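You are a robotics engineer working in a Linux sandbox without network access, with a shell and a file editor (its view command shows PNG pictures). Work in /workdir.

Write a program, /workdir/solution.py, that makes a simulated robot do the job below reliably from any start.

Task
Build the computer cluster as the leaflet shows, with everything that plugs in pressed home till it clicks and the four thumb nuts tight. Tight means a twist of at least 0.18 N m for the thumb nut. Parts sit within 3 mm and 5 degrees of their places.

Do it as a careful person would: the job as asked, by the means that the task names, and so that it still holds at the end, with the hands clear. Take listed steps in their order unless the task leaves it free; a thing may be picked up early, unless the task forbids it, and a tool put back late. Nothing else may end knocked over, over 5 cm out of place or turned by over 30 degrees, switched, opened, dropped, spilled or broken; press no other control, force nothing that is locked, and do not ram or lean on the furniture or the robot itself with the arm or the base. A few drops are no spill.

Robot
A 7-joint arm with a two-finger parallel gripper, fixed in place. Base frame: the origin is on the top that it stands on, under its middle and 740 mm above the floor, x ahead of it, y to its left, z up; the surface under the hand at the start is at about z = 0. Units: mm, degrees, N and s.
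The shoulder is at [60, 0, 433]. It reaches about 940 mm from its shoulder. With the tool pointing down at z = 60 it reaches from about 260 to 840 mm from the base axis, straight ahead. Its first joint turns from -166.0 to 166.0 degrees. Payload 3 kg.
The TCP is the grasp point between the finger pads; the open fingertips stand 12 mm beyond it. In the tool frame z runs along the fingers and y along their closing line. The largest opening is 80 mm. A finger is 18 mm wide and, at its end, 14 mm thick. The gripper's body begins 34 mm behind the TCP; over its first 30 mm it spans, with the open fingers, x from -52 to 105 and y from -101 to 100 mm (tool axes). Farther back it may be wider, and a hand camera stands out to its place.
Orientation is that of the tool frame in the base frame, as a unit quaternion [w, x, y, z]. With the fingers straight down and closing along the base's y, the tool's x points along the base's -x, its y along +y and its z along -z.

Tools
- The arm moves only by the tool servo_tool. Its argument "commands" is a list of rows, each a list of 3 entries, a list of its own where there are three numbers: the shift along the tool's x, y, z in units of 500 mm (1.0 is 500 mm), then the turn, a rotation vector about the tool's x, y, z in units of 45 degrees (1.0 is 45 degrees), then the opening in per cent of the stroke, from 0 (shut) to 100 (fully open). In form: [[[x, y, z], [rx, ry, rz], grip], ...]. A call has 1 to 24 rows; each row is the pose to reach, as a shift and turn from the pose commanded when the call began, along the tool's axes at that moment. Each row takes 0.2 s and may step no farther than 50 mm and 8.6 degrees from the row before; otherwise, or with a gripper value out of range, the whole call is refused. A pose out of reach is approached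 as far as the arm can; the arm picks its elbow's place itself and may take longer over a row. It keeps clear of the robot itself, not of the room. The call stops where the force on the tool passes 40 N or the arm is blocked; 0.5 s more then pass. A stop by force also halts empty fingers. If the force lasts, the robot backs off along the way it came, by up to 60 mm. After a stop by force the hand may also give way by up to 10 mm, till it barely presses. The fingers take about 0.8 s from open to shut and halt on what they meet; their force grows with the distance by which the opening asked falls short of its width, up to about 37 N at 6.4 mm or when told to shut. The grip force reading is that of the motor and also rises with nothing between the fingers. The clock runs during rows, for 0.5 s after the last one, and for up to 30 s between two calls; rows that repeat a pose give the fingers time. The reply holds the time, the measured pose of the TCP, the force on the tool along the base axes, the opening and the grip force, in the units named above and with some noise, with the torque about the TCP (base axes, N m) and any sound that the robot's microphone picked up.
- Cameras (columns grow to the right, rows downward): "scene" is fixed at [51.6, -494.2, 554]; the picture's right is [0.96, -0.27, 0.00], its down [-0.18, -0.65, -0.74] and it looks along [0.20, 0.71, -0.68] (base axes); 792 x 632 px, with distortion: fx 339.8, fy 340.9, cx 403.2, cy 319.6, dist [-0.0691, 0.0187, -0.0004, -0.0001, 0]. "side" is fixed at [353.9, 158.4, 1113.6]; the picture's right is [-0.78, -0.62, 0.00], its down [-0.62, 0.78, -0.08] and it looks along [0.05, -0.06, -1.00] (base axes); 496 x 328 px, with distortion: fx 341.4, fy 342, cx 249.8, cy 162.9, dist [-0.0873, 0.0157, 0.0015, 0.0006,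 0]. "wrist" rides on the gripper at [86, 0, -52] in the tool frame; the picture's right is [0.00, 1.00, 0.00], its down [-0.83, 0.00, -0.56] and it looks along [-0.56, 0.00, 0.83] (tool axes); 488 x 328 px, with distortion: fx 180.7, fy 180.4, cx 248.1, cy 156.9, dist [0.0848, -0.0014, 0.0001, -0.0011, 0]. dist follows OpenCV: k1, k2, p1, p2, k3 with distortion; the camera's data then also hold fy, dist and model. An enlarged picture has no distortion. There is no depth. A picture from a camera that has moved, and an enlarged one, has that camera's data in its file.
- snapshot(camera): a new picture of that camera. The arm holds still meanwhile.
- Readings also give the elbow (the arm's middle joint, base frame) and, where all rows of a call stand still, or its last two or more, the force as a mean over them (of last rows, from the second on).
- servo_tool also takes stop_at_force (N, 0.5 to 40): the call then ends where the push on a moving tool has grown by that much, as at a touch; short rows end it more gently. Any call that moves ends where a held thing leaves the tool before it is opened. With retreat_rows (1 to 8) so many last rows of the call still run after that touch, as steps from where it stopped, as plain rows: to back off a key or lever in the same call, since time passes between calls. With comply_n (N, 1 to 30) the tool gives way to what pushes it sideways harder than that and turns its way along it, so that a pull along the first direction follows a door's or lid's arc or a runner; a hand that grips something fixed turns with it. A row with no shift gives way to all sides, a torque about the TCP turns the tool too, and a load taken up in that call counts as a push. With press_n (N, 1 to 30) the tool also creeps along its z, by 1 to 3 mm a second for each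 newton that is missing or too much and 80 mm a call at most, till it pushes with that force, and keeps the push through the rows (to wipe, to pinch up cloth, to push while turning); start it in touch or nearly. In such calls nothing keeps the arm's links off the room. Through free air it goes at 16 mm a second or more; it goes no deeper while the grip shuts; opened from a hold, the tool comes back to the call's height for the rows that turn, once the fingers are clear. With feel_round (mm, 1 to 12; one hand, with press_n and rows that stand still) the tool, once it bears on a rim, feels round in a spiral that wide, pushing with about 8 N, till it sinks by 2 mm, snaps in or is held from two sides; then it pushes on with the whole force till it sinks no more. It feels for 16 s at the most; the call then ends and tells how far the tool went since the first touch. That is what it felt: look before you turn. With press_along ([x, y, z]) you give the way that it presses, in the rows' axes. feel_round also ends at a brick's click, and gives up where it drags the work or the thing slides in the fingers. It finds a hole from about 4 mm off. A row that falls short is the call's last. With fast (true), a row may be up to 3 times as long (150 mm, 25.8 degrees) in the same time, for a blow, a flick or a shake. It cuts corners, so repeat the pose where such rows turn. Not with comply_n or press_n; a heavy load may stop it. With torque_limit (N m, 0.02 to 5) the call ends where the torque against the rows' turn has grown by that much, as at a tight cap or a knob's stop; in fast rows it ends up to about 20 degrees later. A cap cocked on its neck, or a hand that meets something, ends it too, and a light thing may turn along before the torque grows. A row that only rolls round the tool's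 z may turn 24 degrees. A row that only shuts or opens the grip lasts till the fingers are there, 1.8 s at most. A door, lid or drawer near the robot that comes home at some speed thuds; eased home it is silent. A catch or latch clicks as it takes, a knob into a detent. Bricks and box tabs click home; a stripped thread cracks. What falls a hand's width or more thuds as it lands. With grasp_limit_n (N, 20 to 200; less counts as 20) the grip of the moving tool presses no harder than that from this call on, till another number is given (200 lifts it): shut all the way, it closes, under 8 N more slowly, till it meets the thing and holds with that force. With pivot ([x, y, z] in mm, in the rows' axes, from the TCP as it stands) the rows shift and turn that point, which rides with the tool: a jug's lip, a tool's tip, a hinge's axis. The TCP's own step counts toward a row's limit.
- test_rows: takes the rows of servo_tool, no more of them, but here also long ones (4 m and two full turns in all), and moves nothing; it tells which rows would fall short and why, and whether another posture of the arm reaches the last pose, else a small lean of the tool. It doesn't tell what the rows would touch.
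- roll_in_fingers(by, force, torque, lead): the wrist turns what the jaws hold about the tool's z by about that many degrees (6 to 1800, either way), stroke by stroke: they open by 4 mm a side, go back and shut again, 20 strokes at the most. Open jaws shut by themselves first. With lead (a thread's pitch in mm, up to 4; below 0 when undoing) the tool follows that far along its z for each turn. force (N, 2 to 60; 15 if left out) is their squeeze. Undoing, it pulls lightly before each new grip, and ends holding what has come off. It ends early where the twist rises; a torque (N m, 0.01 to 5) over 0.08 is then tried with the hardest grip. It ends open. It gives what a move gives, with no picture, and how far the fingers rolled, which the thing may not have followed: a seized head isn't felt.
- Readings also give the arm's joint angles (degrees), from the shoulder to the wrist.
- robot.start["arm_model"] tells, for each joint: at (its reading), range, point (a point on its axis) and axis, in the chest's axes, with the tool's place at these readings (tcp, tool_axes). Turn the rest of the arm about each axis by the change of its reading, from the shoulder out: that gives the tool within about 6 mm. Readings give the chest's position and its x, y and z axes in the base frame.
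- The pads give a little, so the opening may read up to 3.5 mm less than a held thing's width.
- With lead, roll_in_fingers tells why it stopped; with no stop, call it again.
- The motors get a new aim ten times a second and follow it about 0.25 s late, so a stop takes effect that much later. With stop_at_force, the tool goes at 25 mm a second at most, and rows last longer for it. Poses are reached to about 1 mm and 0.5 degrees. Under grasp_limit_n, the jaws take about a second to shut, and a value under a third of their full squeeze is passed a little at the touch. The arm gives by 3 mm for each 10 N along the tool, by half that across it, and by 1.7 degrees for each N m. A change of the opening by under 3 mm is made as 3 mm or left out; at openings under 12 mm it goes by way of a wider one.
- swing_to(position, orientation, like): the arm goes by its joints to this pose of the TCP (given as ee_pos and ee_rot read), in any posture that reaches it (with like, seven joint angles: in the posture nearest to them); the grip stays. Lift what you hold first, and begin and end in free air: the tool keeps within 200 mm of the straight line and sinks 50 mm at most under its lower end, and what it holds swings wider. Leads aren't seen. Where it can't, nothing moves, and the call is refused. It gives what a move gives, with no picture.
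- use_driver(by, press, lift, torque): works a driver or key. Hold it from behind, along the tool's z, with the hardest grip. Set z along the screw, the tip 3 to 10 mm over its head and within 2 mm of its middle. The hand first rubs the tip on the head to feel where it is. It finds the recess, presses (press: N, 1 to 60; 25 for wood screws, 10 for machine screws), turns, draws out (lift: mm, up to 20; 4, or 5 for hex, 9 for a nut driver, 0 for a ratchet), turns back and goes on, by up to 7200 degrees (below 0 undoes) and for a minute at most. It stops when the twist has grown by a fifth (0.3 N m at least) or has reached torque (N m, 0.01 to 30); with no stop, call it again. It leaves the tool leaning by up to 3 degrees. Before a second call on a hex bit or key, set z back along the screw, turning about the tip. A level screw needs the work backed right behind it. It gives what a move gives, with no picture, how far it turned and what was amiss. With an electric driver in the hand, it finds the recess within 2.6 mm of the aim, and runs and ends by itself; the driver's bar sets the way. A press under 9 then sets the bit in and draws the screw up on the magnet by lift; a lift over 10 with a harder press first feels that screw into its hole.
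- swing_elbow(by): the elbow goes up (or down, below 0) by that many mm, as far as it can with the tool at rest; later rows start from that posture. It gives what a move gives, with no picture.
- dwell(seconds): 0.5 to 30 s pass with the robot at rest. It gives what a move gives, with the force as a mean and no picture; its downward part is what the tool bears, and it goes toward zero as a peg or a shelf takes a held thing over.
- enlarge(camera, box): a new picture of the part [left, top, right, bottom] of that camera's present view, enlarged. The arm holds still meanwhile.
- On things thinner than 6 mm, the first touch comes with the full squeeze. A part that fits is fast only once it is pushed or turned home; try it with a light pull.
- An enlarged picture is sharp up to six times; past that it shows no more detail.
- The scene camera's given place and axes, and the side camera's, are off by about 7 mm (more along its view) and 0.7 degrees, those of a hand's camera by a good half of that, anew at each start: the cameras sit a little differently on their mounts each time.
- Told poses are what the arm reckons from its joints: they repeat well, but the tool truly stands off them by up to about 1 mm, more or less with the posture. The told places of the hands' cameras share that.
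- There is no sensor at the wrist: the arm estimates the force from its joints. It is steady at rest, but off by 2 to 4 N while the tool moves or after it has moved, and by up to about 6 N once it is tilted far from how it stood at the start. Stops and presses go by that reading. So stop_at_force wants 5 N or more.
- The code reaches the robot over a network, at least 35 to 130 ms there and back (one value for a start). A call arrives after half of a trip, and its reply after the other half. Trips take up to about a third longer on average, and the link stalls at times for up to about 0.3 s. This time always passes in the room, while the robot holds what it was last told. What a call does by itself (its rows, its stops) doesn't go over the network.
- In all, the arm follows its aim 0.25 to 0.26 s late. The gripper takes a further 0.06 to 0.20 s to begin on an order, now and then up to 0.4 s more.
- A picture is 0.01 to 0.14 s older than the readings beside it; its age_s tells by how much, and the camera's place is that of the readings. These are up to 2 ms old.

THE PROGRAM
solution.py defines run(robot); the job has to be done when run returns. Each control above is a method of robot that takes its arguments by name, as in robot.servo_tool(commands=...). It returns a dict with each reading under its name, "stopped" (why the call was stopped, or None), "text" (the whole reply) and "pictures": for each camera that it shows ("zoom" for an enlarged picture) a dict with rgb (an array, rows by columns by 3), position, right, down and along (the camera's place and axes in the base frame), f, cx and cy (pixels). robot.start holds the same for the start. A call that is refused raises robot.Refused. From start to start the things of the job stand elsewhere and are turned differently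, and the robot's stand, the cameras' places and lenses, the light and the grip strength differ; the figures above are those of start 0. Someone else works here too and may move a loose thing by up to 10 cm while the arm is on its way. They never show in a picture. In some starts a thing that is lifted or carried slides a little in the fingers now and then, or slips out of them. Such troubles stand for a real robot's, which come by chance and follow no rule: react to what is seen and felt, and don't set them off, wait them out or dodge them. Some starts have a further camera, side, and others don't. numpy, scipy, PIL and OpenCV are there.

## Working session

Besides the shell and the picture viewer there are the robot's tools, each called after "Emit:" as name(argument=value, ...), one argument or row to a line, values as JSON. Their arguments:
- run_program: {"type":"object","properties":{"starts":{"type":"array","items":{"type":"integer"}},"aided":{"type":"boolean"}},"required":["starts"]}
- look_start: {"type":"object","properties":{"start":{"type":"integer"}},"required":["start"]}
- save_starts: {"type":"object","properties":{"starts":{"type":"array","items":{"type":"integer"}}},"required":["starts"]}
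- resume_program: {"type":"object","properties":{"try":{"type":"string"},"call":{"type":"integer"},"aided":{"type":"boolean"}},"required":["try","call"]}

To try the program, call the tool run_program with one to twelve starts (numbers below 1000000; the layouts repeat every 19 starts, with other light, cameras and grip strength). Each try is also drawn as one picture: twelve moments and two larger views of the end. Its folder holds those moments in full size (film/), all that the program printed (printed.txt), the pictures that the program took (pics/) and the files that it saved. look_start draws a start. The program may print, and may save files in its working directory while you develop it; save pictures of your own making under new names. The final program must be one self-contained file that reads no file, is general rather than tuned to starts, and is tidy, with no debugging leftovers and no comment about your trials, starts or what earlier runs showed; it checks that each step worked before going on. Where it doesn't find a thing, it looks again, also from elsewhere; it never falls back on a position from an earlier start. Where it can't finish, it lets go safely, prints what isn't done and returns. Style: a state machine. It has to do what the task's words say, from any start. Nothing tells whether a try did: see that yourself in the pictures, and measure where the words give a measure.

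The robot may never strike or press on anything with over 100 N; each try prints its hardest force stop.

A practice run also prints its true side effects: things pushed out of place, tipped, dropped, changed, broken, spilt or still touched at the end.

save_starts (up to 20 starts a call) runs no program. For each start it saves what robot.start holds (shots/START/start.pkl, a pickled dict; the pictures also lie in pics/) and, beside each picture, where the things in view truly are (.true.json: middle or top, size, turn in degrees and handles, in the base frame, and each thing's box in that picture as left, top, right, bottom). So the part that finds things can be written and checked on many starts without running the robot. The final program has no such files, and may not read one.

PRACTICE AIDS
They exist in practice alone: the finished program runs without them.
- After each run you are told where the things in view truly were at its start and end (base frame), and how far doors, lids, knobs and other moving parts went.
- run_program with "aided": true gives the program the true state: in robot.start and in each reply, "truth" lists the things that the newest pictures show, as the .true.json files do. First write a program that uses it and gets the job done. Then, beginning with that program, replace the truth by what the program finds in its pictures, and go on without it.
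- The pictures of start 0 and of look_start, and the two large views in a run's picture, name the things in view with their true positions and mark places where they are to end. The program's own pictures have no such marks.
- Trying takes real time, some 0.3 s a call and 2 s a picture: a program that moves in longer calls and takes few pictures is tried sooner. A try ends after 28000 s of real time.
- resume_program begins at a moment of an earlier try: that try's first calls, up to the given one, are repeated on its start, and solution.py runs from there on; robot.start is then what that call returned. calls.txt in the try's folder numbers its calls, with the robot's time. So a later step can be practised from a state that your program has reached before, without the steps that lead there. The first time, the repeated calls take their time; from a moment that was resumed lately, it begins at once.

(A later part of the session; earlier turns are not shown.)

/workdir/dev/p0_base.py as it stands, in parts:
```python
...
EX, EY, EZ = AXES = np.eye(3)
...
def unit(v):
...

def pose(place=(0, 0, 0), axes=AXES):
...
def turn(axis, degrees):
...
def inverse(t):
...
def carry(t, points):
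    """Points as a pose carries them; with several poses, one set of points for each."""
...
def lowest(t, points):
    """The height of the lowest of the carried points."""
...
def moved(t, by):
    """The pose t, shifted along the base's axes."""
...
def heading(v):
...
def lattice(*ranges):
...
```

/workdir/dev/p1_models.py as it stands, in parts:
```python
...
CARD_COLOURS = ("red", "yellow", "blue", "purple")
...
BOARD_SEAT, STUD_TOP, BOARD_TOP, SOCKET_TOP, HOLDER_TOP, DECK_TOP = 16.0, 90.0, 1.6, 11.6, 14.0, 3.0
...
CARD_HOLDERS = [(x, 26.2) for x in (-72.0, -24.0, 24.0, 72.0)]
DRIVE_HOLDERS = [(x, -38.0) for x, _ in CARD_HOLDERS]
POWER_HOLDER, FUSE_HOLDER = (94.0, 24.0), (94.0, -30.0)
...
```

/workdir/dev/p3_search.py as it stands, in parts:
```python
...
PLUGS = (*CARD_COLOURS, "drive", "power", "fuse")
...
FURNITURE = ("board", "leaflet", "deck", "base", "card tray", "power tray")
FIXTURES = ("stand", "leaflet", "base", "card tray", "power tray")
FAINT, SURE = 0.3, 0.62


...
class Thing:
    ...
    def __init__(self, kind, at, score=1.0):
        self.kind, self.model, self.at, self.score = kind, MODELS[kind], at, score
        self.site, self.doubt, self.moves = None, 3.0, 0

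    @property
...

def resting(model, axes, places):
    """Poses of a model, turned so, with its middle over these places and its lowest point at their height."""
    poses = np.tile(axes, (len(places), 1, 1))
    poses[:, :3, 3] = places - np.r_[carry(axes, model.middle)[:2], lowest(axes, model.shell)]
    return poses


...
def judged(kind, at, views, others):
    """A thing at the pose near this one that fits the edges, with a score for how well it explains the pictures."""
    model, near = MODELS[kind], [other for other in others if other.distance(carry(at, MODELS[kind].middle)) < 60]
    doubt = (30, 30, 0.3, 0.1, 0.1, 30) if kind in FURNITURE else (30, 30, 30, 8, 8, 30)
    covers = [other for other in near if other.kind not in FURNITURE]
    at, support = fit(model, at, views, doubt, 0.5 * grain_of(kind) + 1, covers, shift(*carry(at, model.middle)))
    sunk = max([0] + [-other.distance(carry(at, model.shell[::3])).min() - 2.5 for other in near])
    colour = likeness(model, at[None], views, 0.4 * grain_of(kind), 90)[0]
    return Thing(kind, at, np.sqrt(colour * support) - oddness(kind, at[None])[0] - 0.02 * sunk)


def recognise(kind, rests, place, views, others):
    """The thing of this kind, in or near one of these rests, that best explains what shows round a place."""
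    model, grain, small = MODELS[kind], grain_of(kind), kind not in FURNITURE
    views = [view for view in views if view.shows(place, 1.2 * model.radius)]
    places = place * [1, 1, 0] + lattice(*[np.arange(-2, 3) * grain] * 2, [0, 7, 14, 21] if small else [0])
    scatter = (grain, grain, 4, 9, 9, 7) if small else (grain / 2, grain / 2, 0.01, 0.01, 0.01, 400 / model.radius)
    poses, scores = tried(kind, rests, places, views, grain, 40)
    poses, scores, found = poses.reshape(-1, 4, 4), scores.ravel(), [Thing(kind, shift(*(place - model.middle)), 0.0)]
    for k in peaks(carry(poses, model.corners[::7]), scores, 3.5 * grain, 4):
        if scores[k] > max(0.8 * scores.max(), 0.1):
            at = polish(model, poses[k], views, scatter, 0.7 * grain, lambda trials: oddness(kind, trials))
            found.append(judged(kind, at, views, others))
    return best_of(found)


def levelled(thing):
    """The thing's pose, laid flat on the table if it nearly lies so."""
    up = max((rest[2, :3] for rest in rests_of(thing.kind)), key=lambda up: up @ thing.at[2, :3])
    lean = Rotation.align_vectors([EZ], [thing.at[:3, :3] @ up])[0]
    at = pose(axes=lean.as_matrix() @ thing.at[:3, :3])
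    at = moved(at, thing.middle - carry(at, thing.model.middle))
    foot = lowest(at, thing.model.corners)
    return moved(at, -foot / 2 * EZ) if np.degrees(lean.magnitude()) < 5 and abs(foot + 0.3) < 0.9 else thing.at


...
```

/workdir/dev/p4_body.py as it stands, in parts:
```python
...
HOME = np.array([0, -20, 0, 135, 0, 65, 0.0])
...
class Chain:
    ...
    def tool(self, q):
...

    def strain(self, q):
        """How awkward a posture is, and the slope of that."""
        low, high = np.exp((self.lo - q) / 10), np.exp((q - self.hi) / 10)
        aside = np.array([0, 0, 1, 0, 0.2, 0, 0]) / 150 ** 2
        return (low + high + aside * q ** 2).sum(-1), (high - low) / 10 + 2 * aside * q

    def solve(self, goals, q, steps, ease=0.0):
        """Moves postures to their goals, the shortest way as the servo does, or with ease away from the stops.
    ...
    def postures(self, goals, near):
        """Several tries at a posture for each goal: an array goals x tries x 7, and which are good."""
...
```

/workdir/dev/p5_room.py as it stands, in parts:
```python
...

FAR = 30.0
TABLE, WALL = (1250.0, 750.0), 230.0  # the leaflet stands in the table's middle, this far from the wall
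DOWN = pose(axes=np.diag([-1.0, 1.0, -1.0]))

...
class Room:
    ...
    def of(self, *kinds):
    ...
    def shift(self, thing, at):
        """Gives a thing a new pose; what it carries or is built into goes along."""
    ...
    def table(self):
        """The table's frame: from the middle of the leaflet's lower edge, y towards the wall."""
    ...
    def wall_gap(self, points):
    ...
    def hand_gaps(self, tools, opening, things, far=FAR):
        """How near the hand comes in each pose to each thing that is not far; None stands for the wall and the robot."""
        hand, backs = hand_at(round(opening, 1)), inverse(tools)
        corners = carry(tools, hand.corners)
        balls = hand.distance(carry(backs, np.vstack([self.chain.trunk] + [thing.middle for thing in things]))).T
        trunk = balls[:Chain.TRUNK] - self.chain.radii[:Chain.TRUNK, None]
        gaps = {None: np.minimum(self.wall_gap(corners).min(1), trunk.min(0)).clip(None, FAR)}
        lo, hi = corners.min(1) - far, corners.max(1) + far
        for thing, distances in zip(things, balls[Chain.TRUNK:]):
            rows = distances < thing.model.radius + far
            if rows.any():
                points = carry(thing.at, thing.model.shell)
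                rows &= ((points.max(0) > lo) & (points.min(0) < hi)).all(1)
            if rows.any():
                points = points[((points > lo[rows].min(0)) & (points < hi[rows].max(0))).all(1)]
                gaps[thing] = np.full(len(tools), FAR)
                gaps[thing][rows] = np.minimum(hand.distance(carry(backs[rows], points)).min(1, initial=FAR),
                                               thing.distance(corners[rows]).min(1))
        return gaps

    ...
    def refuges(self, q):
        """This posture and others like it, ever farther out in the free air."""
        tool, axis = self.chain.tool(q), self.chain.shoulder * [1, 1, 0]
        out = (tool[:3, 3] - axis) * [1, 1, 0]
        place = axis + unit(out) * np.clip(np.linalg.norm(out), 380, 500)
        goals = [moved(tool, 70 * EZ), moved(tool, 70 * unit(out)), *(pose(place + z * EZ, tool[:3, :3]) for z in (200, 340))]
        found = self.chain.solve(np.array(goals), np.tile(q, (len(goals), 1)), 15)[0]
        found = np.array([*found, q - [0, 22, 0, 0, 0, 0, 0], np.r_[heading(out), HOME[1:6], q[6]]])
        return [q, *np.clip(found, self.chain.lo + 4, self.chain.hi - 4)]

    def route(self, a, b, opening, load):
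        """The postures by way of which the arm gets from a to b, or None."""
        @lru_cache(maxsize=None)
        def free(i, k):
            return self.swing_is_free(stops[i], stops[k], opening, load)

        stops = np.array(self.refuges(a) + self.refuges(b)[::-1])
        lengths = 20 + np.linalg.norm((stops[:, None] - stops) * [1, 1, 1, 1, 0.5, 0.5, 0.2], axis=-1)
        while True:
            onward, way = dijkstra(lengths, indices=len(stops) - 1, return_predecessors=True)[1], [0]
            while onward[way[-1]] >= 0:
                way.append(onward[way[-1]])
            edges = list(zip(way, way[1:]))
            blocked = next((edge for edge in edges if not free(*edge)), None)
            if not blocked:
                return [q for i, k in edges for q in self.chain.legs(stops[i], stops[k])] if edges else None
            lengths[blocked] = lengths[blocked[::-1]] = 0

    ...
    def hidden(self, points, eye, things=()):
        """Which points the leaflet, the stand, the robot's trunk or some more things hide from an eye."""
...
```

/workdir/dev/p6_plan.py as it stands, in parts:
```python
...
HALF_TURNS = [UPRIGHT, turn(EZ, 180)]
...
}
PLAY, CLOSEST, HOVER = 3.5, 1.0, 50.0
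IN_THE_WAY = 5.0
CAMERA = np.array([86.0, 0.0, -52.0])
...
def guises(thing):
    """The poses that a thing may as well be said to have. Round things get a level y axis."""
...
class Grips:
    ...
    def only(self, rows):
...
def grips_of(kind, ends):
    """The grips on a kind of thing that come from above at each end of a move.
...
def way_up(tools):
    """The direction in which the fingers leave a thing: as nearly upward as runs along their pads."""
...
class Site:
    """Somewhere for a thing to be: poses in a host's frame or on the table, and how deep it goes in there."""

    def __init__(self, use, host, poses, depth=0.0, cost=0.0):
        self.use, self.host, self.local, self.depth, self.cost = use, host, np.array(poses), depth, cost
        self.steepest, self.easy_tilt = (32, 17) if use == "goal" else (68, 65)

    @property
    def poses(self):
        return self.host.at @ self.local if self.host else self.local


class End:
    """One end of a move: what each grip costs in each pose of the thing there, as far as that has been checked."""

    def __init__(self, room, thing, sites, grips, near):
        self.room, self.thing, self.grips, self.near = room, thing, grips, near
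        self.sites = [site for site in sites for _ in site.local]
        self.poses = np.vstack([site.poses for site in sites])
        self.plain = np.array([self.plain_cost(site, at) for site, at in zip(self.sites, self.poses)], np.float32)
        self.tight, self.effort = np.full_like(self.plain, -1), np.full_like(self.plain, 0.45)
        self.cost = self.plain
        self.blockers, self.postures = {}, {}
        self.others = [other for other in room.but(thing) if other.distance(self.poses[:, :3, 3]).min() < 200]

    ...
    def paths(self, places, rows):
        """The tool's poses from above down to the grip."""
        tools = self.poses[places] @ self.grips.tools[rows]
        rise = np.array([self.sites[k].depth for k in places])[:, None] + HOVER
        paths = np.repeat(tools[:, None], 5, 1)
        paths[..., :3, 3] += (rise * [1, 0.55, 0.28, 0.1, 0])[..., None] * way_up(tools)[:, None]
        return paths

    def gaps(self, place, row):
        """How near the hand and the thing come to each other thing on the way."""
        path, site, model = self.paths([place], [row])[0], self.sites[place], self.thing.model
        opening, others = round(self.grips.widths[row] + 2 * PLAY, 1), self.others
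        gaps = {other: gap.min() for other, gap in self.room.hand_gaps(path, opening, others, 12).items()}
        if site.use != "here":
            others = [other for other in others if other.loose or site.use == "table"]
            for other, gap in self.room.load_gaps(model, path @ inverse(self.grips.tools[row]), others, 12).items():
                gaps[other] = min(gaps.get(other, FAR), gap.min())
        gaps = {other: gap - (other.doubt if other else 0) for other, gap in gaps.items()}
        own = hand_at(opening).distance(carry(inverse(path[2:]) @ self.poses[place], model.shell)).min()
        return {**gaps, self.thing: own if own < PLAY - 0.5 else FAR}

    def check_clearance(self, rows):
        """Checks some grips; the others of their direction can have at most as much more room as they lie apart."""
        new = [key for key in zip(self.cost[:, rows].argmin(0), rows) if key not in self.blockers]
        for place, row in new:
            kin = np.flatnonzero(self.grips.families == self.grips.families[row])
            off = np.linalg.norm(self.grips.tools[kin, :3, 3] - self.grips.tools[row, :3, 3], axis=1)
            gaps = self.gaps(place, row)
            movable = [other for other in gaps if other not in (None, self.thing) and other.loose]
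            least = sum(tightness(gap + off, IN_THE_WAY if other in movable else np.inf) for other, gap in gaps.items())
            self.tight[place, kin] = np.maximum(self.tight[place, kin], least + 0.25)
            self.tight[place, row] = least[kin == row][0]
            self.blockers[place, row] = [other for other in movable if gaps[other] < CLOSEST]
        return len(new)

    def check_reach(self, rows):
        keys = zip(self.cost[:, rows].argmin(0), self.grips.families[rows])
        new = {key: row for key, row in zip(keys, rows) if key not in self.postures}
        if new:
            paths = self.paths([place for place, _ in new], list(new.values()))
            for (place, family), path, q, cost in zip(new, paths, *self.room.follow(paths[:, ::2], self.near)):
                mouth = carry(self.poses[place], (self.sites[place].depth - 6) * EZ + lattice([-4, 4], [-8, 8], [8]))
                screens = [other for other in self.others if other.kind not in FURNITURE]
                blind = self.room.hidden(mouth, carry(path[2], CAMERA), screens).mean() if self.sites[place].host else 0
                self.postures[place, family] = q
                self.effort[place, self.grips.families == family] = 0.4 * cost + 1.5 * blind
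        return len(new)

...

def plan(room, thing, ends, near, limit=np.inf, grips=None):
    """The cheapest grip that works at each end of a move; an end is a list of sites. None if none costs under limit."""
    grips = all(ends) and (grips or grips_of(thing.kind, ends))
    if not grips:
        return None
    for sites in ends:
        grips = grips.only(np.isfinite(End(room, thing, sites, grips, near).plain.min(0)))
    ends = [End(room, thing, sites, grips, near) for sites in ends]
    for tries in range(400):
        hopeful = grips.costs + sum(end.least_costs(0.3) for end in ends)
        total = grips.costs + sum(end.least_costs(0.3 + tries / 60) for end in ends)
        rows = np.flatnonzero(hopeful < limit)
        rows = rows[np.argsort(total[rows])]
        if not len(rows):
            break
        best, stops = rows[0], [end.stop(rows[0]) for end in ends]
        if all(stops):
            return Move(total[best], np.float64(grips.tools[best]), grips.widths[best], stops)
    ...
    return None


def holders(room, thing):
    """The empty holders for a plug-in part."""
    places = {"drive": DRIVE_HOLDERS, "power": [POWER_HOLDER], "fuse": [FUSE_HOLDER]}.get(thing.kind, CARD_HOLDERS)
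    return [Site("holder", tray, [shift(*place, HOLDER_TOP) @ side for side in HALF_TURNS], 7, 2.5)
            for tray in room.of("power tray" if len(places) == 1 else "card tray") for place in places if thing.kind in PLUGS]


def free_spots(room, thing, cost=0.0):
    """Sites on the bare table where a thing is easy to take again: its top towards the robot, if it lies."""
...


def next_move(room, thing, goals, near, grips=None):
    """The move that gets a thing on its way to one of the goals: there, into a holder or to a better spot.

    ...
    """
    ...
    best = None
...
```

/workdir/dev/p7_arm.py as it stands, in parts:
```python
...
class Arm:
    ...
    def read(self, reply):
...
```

```bash
cd /workdir/dev; mkdir -p old; cp p*.py old/; python3 - <<'E'
def sub(f, a, b):
    s = open(f).read(); assert s.count(a) == 1, (f, a[:50], s.count(a)); open(f, 'w').write(s.replace(a, b))

# ---- search
sub('p3_search.py', "        self.site, self.doubt, self.moves = None, 3.0, 0\n", "        self.site, self.doubt, self.moves, self.failed = None, DOUBT, 0, []\n")
sub('p3_search.py', "FAINT, SURE = 0.3, 0.62\n", "FAINT, FAIR, SURE = 0.3, 0.5, 0.62\nDOUBT = 3.0  # mm by which a thing may be off till it is seen from near by\n")
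sub('p3_search.py', '''def resting(model, axes, places):''', '''def grounded(places, things):
    """The places, each on the table or on the highest plate that lies there."""
    places = places * [1.0, 1.0, 0.0]
    for thing in things:
        if thing.kind in FURNITURE and thing.kind != "leaflet":
            plate = max(thing.model.solids, key=lambda solid: solid.half[0])
            on = (np.abs(carry(inverse(thing.at), places)) < plate.half)[:, :2].all(1)
            places[on, 2] = np.maximum(places[on, 2], thing.at[2, 3] + plate.hi[2])
    return places


def resting(model, axes, places):''')
sub('p3_search.py', '''    doubt = (30, 30, 0.3, 0.1, 0.1, 30) if kind in FURNITURE else (30, 30, 30, 8, 8, 30)
    covers = [other for other in near if other.kind not in FURNITURE]
''', '''    doubt = (30, 30, 0.3, 0.1, 0.1, 30) if kind in FIXTURES else (30, 30, 30, 8, 8, 30)
    covers = [other for other in near if other.kind not in FURNITURE or other.site]
''')
sub('p3_search.py', '''    places = place * [1, 1, 0] + lattice(*[np.arange(-2, 3) * grain] * 2, [0, 7, 14, 21] if small else [0])
''', '''    ground = grounded(place[None], others if small else [])
    places = ground + lattice(*[np.arange(-2, 3) * grain] * 2, [0, 7, 14, 21] if small else [0])
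''')
sub('p3_search.py', '''    foot = lowest(at, thing.model.corners)
    return moved(at, -foot / 2 * EZ) if np.degrees(lean.magnitude()) < 5 and abs(foot + 0.3) < 0.9 else thing.at
''', '''    foot, slight = lowest(at, thing.model.corners), np.degrees(lean.magnitude()) < min(5, 100 / thing.model.radius)
    if thing.kind in FURNITURE:
        return at if slight else thing.at
    return moved(at, -foot / 2 * EZ) if slight and abs(foot + 0.3) < 0.9 else thing.at
''')

# ---- room
sub('p5_room.py', '''        gaps = {None: np.minimum(self.wall_gap(corners).min(1), trunk.min(0)).clip(None, FAR)}
''', '''        column = np.linalg.norm((corners - self.chain.shoulder)[..., :2], axis=-1) - COLUMN
        gaps = {None: np.minimum(np.minimum(self.wall_gap(corners), column).min(1), trunk.min(0)).clip(None, FAR)}
''')
sub('p5_room.py', "FAR = 30.0\n", "FAR = 30.0\nCOLUMN = 100.0  # the robot keeps its hand this far from its first axis\n")
sub('p5_room.py', '''        tool, axis = self.chain.tool(q), self.chain.shoulder * [1, 1, 0]
        out = (tool[:3, 3] - axis) * [1, 1, 0]
        place = axis + unit(out) * np.clip(np.linalg.norm(out), 380, 500)
        goals = [moved(tool, 70 * EZ), moved(tool, 70 * unit(out)), *(pose(place + z * EZ, tool[:3, :3]) for z in (200, 340))]
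        found = self.chain.solve(np.array(goals), np.tile(q, (len(goals), 1)), 15)[0]
        found = np.array([*found, q - [0, 22, 0, 0, 0, 0, 0], np.r_[heading(out), HOME[1:6], q[6]]])
        return [q, *np.clip(found, self.chain.lo + 4, self.chain.hi - 4)]

    def route(self, a, b, opening, load):
        """The postures by way of which the arm gets from a to b, or None."""
''', '''        tool = self.chain.tool(q)
        out = unit((tool[:3, 3] - self.chain.shoulder) * [1, 1, 0])
        goals = [moved(tool, 35 * EZ), moved(tool, 80 * EZ), moved(tool, 70 * out)]
        goals += [self.midway(tool, z) for z in (tool[2, 3] + 10, 200, 340)]
        return [q, *self.bent(q, goals), *self.chain.eased([q - [0, 22, 0, 0, 0, 0, 0], np.r_[heading(out), HOME[1:6], q[6]]])]

    def midway(self, tool, height):
        """The tool's pose, moved to some height and to a handy distance from the robot."""
        out = (tool[:3, 3] - self.chain.shoulder) * [1, 1, 0]
        return moved(tool, unit(out) * np.clip(np.linalg.norm(out), 380, 560) - out + (height - tool[2, 3]) * EZ)

    def bent(self, q, goals):
        return self.chain.eased(self.chain.solve(np.array(goals), np.tile(q, (len(goals), 1)), 15)[0])

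    def route(self, a, b, opening, load):
        """The postures by way of which the arm gets from a to b, or None. A load is kept low."""
''')
sub('p5_room.py', '''        stops = np.array(self.refuges(a) + self.refuges(b)[::-1])
        lengths = 20 + np.linalg.norm((stops[:, None] - stops) * [1, 1, 1, 1, 0.5, 0.5, 0.2], axis=-1)
''', '''        low = self.chain.tool(np.array([a, b]))[:, 2, 3].min()
        between = [stop for q in np.linspace(a, b, 5)[1:-1]
                   for stop in self.bent(q, [self.midway(self.chain.tool(q), low + rise) for rise in (10, 60)])]
        stops = np.array(self.refuges(a) + between + self.refuges(b)[::-1])
        heights = lowest(self.chain.tool(stops) @ inverse(load[1]), load[0].model.corners).clip(0) if load else 0 * stops[:, 0]
        lengths = np.linalg.norm((stops[:, None] - stops) * [1, 1, 1, 1, 0.5, 0.5, 0.2], axis=-1)
        lengths = 20 + lengths * (1 + ((heights[:, None] + heights) / 140) ** 2)
''')
sub('p4_body.py', '''    def strain(self, q):''', '''    def eased(self, q):
        """The postures, drawn back from the stops."""
        return np.clip(q, self.lo + 4, self.hi - 4)

    def strain(self, q):''')

# ---- plan
sub('p6_plan.py', '''    """Somewhere for a thing to be: poses in a host's frame or on the table, and how deep it goes in there."""

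    def __init__(self, use, host, poses, depth=0.0, cost=0.0):
        self.use, self.host, self.local, self.depth, self.cost = use, host, np.array(poses), depth, cost
''', '''    """Somewhere for a thing to be: poses in a host's frame or on the table.

    depth tells how deep it goes in there, and roll how far the hand has to turn it either way.
    """

    def __init__(self, use, host, poses, depth=0.0, cost=0.0, roll=0.0):
        self.use, self.host, self.local, self.depth, self.cost, self.roll = use, host, np.array(poses), depth, cost, roll
''')
sub('p6_plan.py', '''    def __init__(self, room, thing, sites, grips, near):
        self.room, self.thing, self.grips, self.near = room, thing, grips, near
''', '''    def __init__(self, room, thing, sites, grips, near, fixed):
        self.room, self.thing, self.grips, self.near, self.fixed = room, thing, grips, near, fixed
''')
sub('p6_plan.py', '''        """The tool's poses from above down to the grip."""
''', '''        """The tool's poses from above down to the grip, and through its rolls there."""
''')
sub('p6_plan.py', '''way_up(tools)[:, None]
        return paths
''', '''way_up(tools)[:, None]
        roll = self.sites[0].roll
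        rolls = [tools[:, None] @ turn(EZ, roll * part) for part in (0.5, 1, 0.5, 0, -0.5, -1, -0.5, 0) if roll]
        return np.hstack([paths, *rolls])
''')
sub('p6_plan.py', "carry(inverse(path[2:]) @ self.poses[place], model.shell)", "carry(inverse(path[2:5]) @ self.poses[place], model.shell)")
sub('p6_plan.py', "if other not in (None, self.thing) and other.loose]", "if other not in (None, self.thing, *self.fixed) and other.loose]")
sub('p6_plan.py', '''                blind = self.room.hidden(mouth, carry(path[2], CAMERA), screens).mean() if self.sites[place].host else 0
                self.postures[place, family] = q
                self.effort[place, self.grips.families == family] = 0.4 * cost + 1.5 * blind
''', '''                eye = carry(path[2], CAMERA)
                blind = self.room.hidden(mouth, eye, screens).mean() + max(0, 1 - 2 * unit(eye - mouth.mean(0))[2])
                self.postures[place, family] = q
                self.effort[place, self.grips.families == family] = 0.4 * cost + 1.5 * blind * bool(self.sites[place].host)
''')
s = open('p6_plan.py').read()
a, b = s.index('def plan('), s.index('    for tries in range(400)')
s = s[:a] + '''def plan(room, thing, ends, near, limit, fixed, grips=None):
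    """The cheapest grip that works at each end of a move; an end is a list of sites. None if none costs under limit.

    Loose things may be in its way, but not the fixed ones. Grips like those that have failed cost more.
    """
    grips = all(ends) and (grips or grips_of(thing.kind, ends))
    if not grips:
        return None
    for sites in ends:
        grips = grips.only(np.isfinite(End(room, thing, sites, grips, near, fixed).plain.min(0)))
    for failed in thing.failed:
        grips.costs += 0.7 * np.exp(-np.linalg.norm((grips.tools - failed)[:, :3] * [3, 3, 3, 0.1], axis=(1, 2)))
    ends = [End(room, thing, sites, grips, near, fixed) for sites in ends]
''' + s[b:]
a, b = s.index('def holders('), s.index('def free_spots(')
s = s[:a] + '''def holders(room, thing):
    """The holders that a plug-in part can stand in. It is let go a little above their rims."""
    return [Site("holder", tray, [shift(*place, HOLDER_TOP + DROP) @ side for side in HALF_TURNS], -thing.model.lo[2] - DROP, 2.5)
            for kind, places in HOLDERS.get(thing.kind, {}).items() for tray in room.of(kind) for place in places]


''' + s[b:]
a = s.index('def next_move(')
s = s[:a] + '''def next_move(room, thing, goals, near, fixed=(), grips=None):
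    """The move that gets a thing on its way to one of the goals: there, into a holder or to a better spot.

    Without goals it only gets out of the way. With grips it is in the hand already.
    """
    start = [] if grips else [[Site("here", None, guises(thing))]]
    detour = {"fuse": 9, "drive": 7}.get(thing.kind, 6 if thing.kind in PLUGS else 3.5) + 3 * thing.moves
    best = None
    for sites in (goals, holders(room, thing) if goals and not thing.site else []):
        best = plan(room, thing, start + [sites], near, best.cost if best else 24, fixed, grips) or best
    if (not best or best.cost > detour + 1) and (thing.moves < 3 or not goals):
        spots = free_spots(room, thing, detour if goals else 0)
        best = plan(room, thing, start + [spots], near, best.cost if best else 34, fixed, grips) or best
    return best


'''
s = s.replace('''PLAY, CLOSEST, HOVER = 3.5, 1.0, 50.0
''', '''HOLDERS = {**{colour: {"card tray": CARD_HOLDERS} for colour in CARD_COLOURS},
           "drive": {"card tray": DRIVE_HOLDERS, "power tray": [POWER_HOLDER]}, "power": {"power tray": [POWER_HOLDER]},
           "fuse": {"card tray": CARD_HOLDERS, "power tray": [FUSE_HOLDER]}}
PLAY, CLOSEST, HOVER, DROP = 3.5, 1.0, 50.0, 2.5
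''')
open('p6_plan.py', 'w').write(s)
E
ls /tmp/room*.pkl; cat t_close.py | head -30; ls ../runs | cut -c1-3 | uniq -c | tr '\n' ' '; ls ../runs/009_start1 | head -20 | tr '\n' ' '
```

```text
/tmp/room1.pkl
/tmp/room10.pkl
/tmp/room11.pkl
/tmp/room12.pkl
/tmp/room14.pkl
/tmp/room15.pkl
/tmp/room4.pkl
/tmp/room9.pkl
from devlib import *
def load_room(d,s):
    m=pickle.load(open(d+'/fine_more.pkl','rb')); room=Room(chain_for(s)); room.things=[Thing(k,a) for k,a in m['things']]; return room,m
if __name__=='__main__':
  for s in map(int,sys.argv[1:]):
    d=run_dir(s); room,m=load_room(d,s); T=truth(s); ims=[]
    for f in sorted(glob.glob(d+'/close??.pkl')):
        more=pickle.load(open(f[:-4]+'_more.pkl','rb')); V=load_views(f); kind=more['kind']
        me=min(room.of(kind),key=lambda t:np.abs(t.at-more['at']).sum()); others=room.but(me)
        for v in V: v.prepare(m['white'],room.hidden); v.discount(others)
        t0=time.process_time()
        at=polish(me.model,me.at,V,(2,2,3,4,4,4) if kind not in FURNITURE else (2,2,.01,.01,.01,1),1.5,lambda p:oddness(kind,p))
        new=judged(kind,at,V,others); t1=time.process_time()
        at2,sup=fit(me.model,new.at,V,FREE,1.0)
        c=min([x for x in T if x['kind']==kind],key=lambda x:np.linalg.norm(new.middle-x['centre']),default=None)
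        up=at2[2,:3]; k=np.argmax(abs(up))
        print(s,f[-6:-4],kind[:6].ljust(6),f'{new.score:.2f} {sup:.2f} moved',np.round(apart(me.at,new.at),1),np.round(apart(at2,new.at),1),f'lean {np.degrees(np.arccos(abs(up[k]))):.1f} foot {lowest(at2,me.model.shell):.1f}','' if c is None else np.round(carry(at2,me.model.middle)-c['centre'],1),f'{t1-t0:.1f}s')
        ims+=[cv2.resize(draw(v,[(me.model,at2)],1),None,fx=.5,fy=.5,interpolation=cv2.INTER_AREA) for v in V]
    while len(ims)%6: ims.append(0*ims[0])
    cv2.imwrite(f'/tmp/c{s}.png',np.vstack([np.hstack(ims[i:i+6]) for i in range(0,len(ims),6)]))
      1 002       1 003       1 004       1 005       2 006       4 007       3 008       8 009       8 010       4 011       1 012       1 013       4 014       1 015       1 016       1 017       1 018       1 019       1 020 calib.pkl calib_more.pkl calls.txt coarse.pkl film film.png fine.pkl fine_more.pkl log.txt pics printed.txt solution.py 
```

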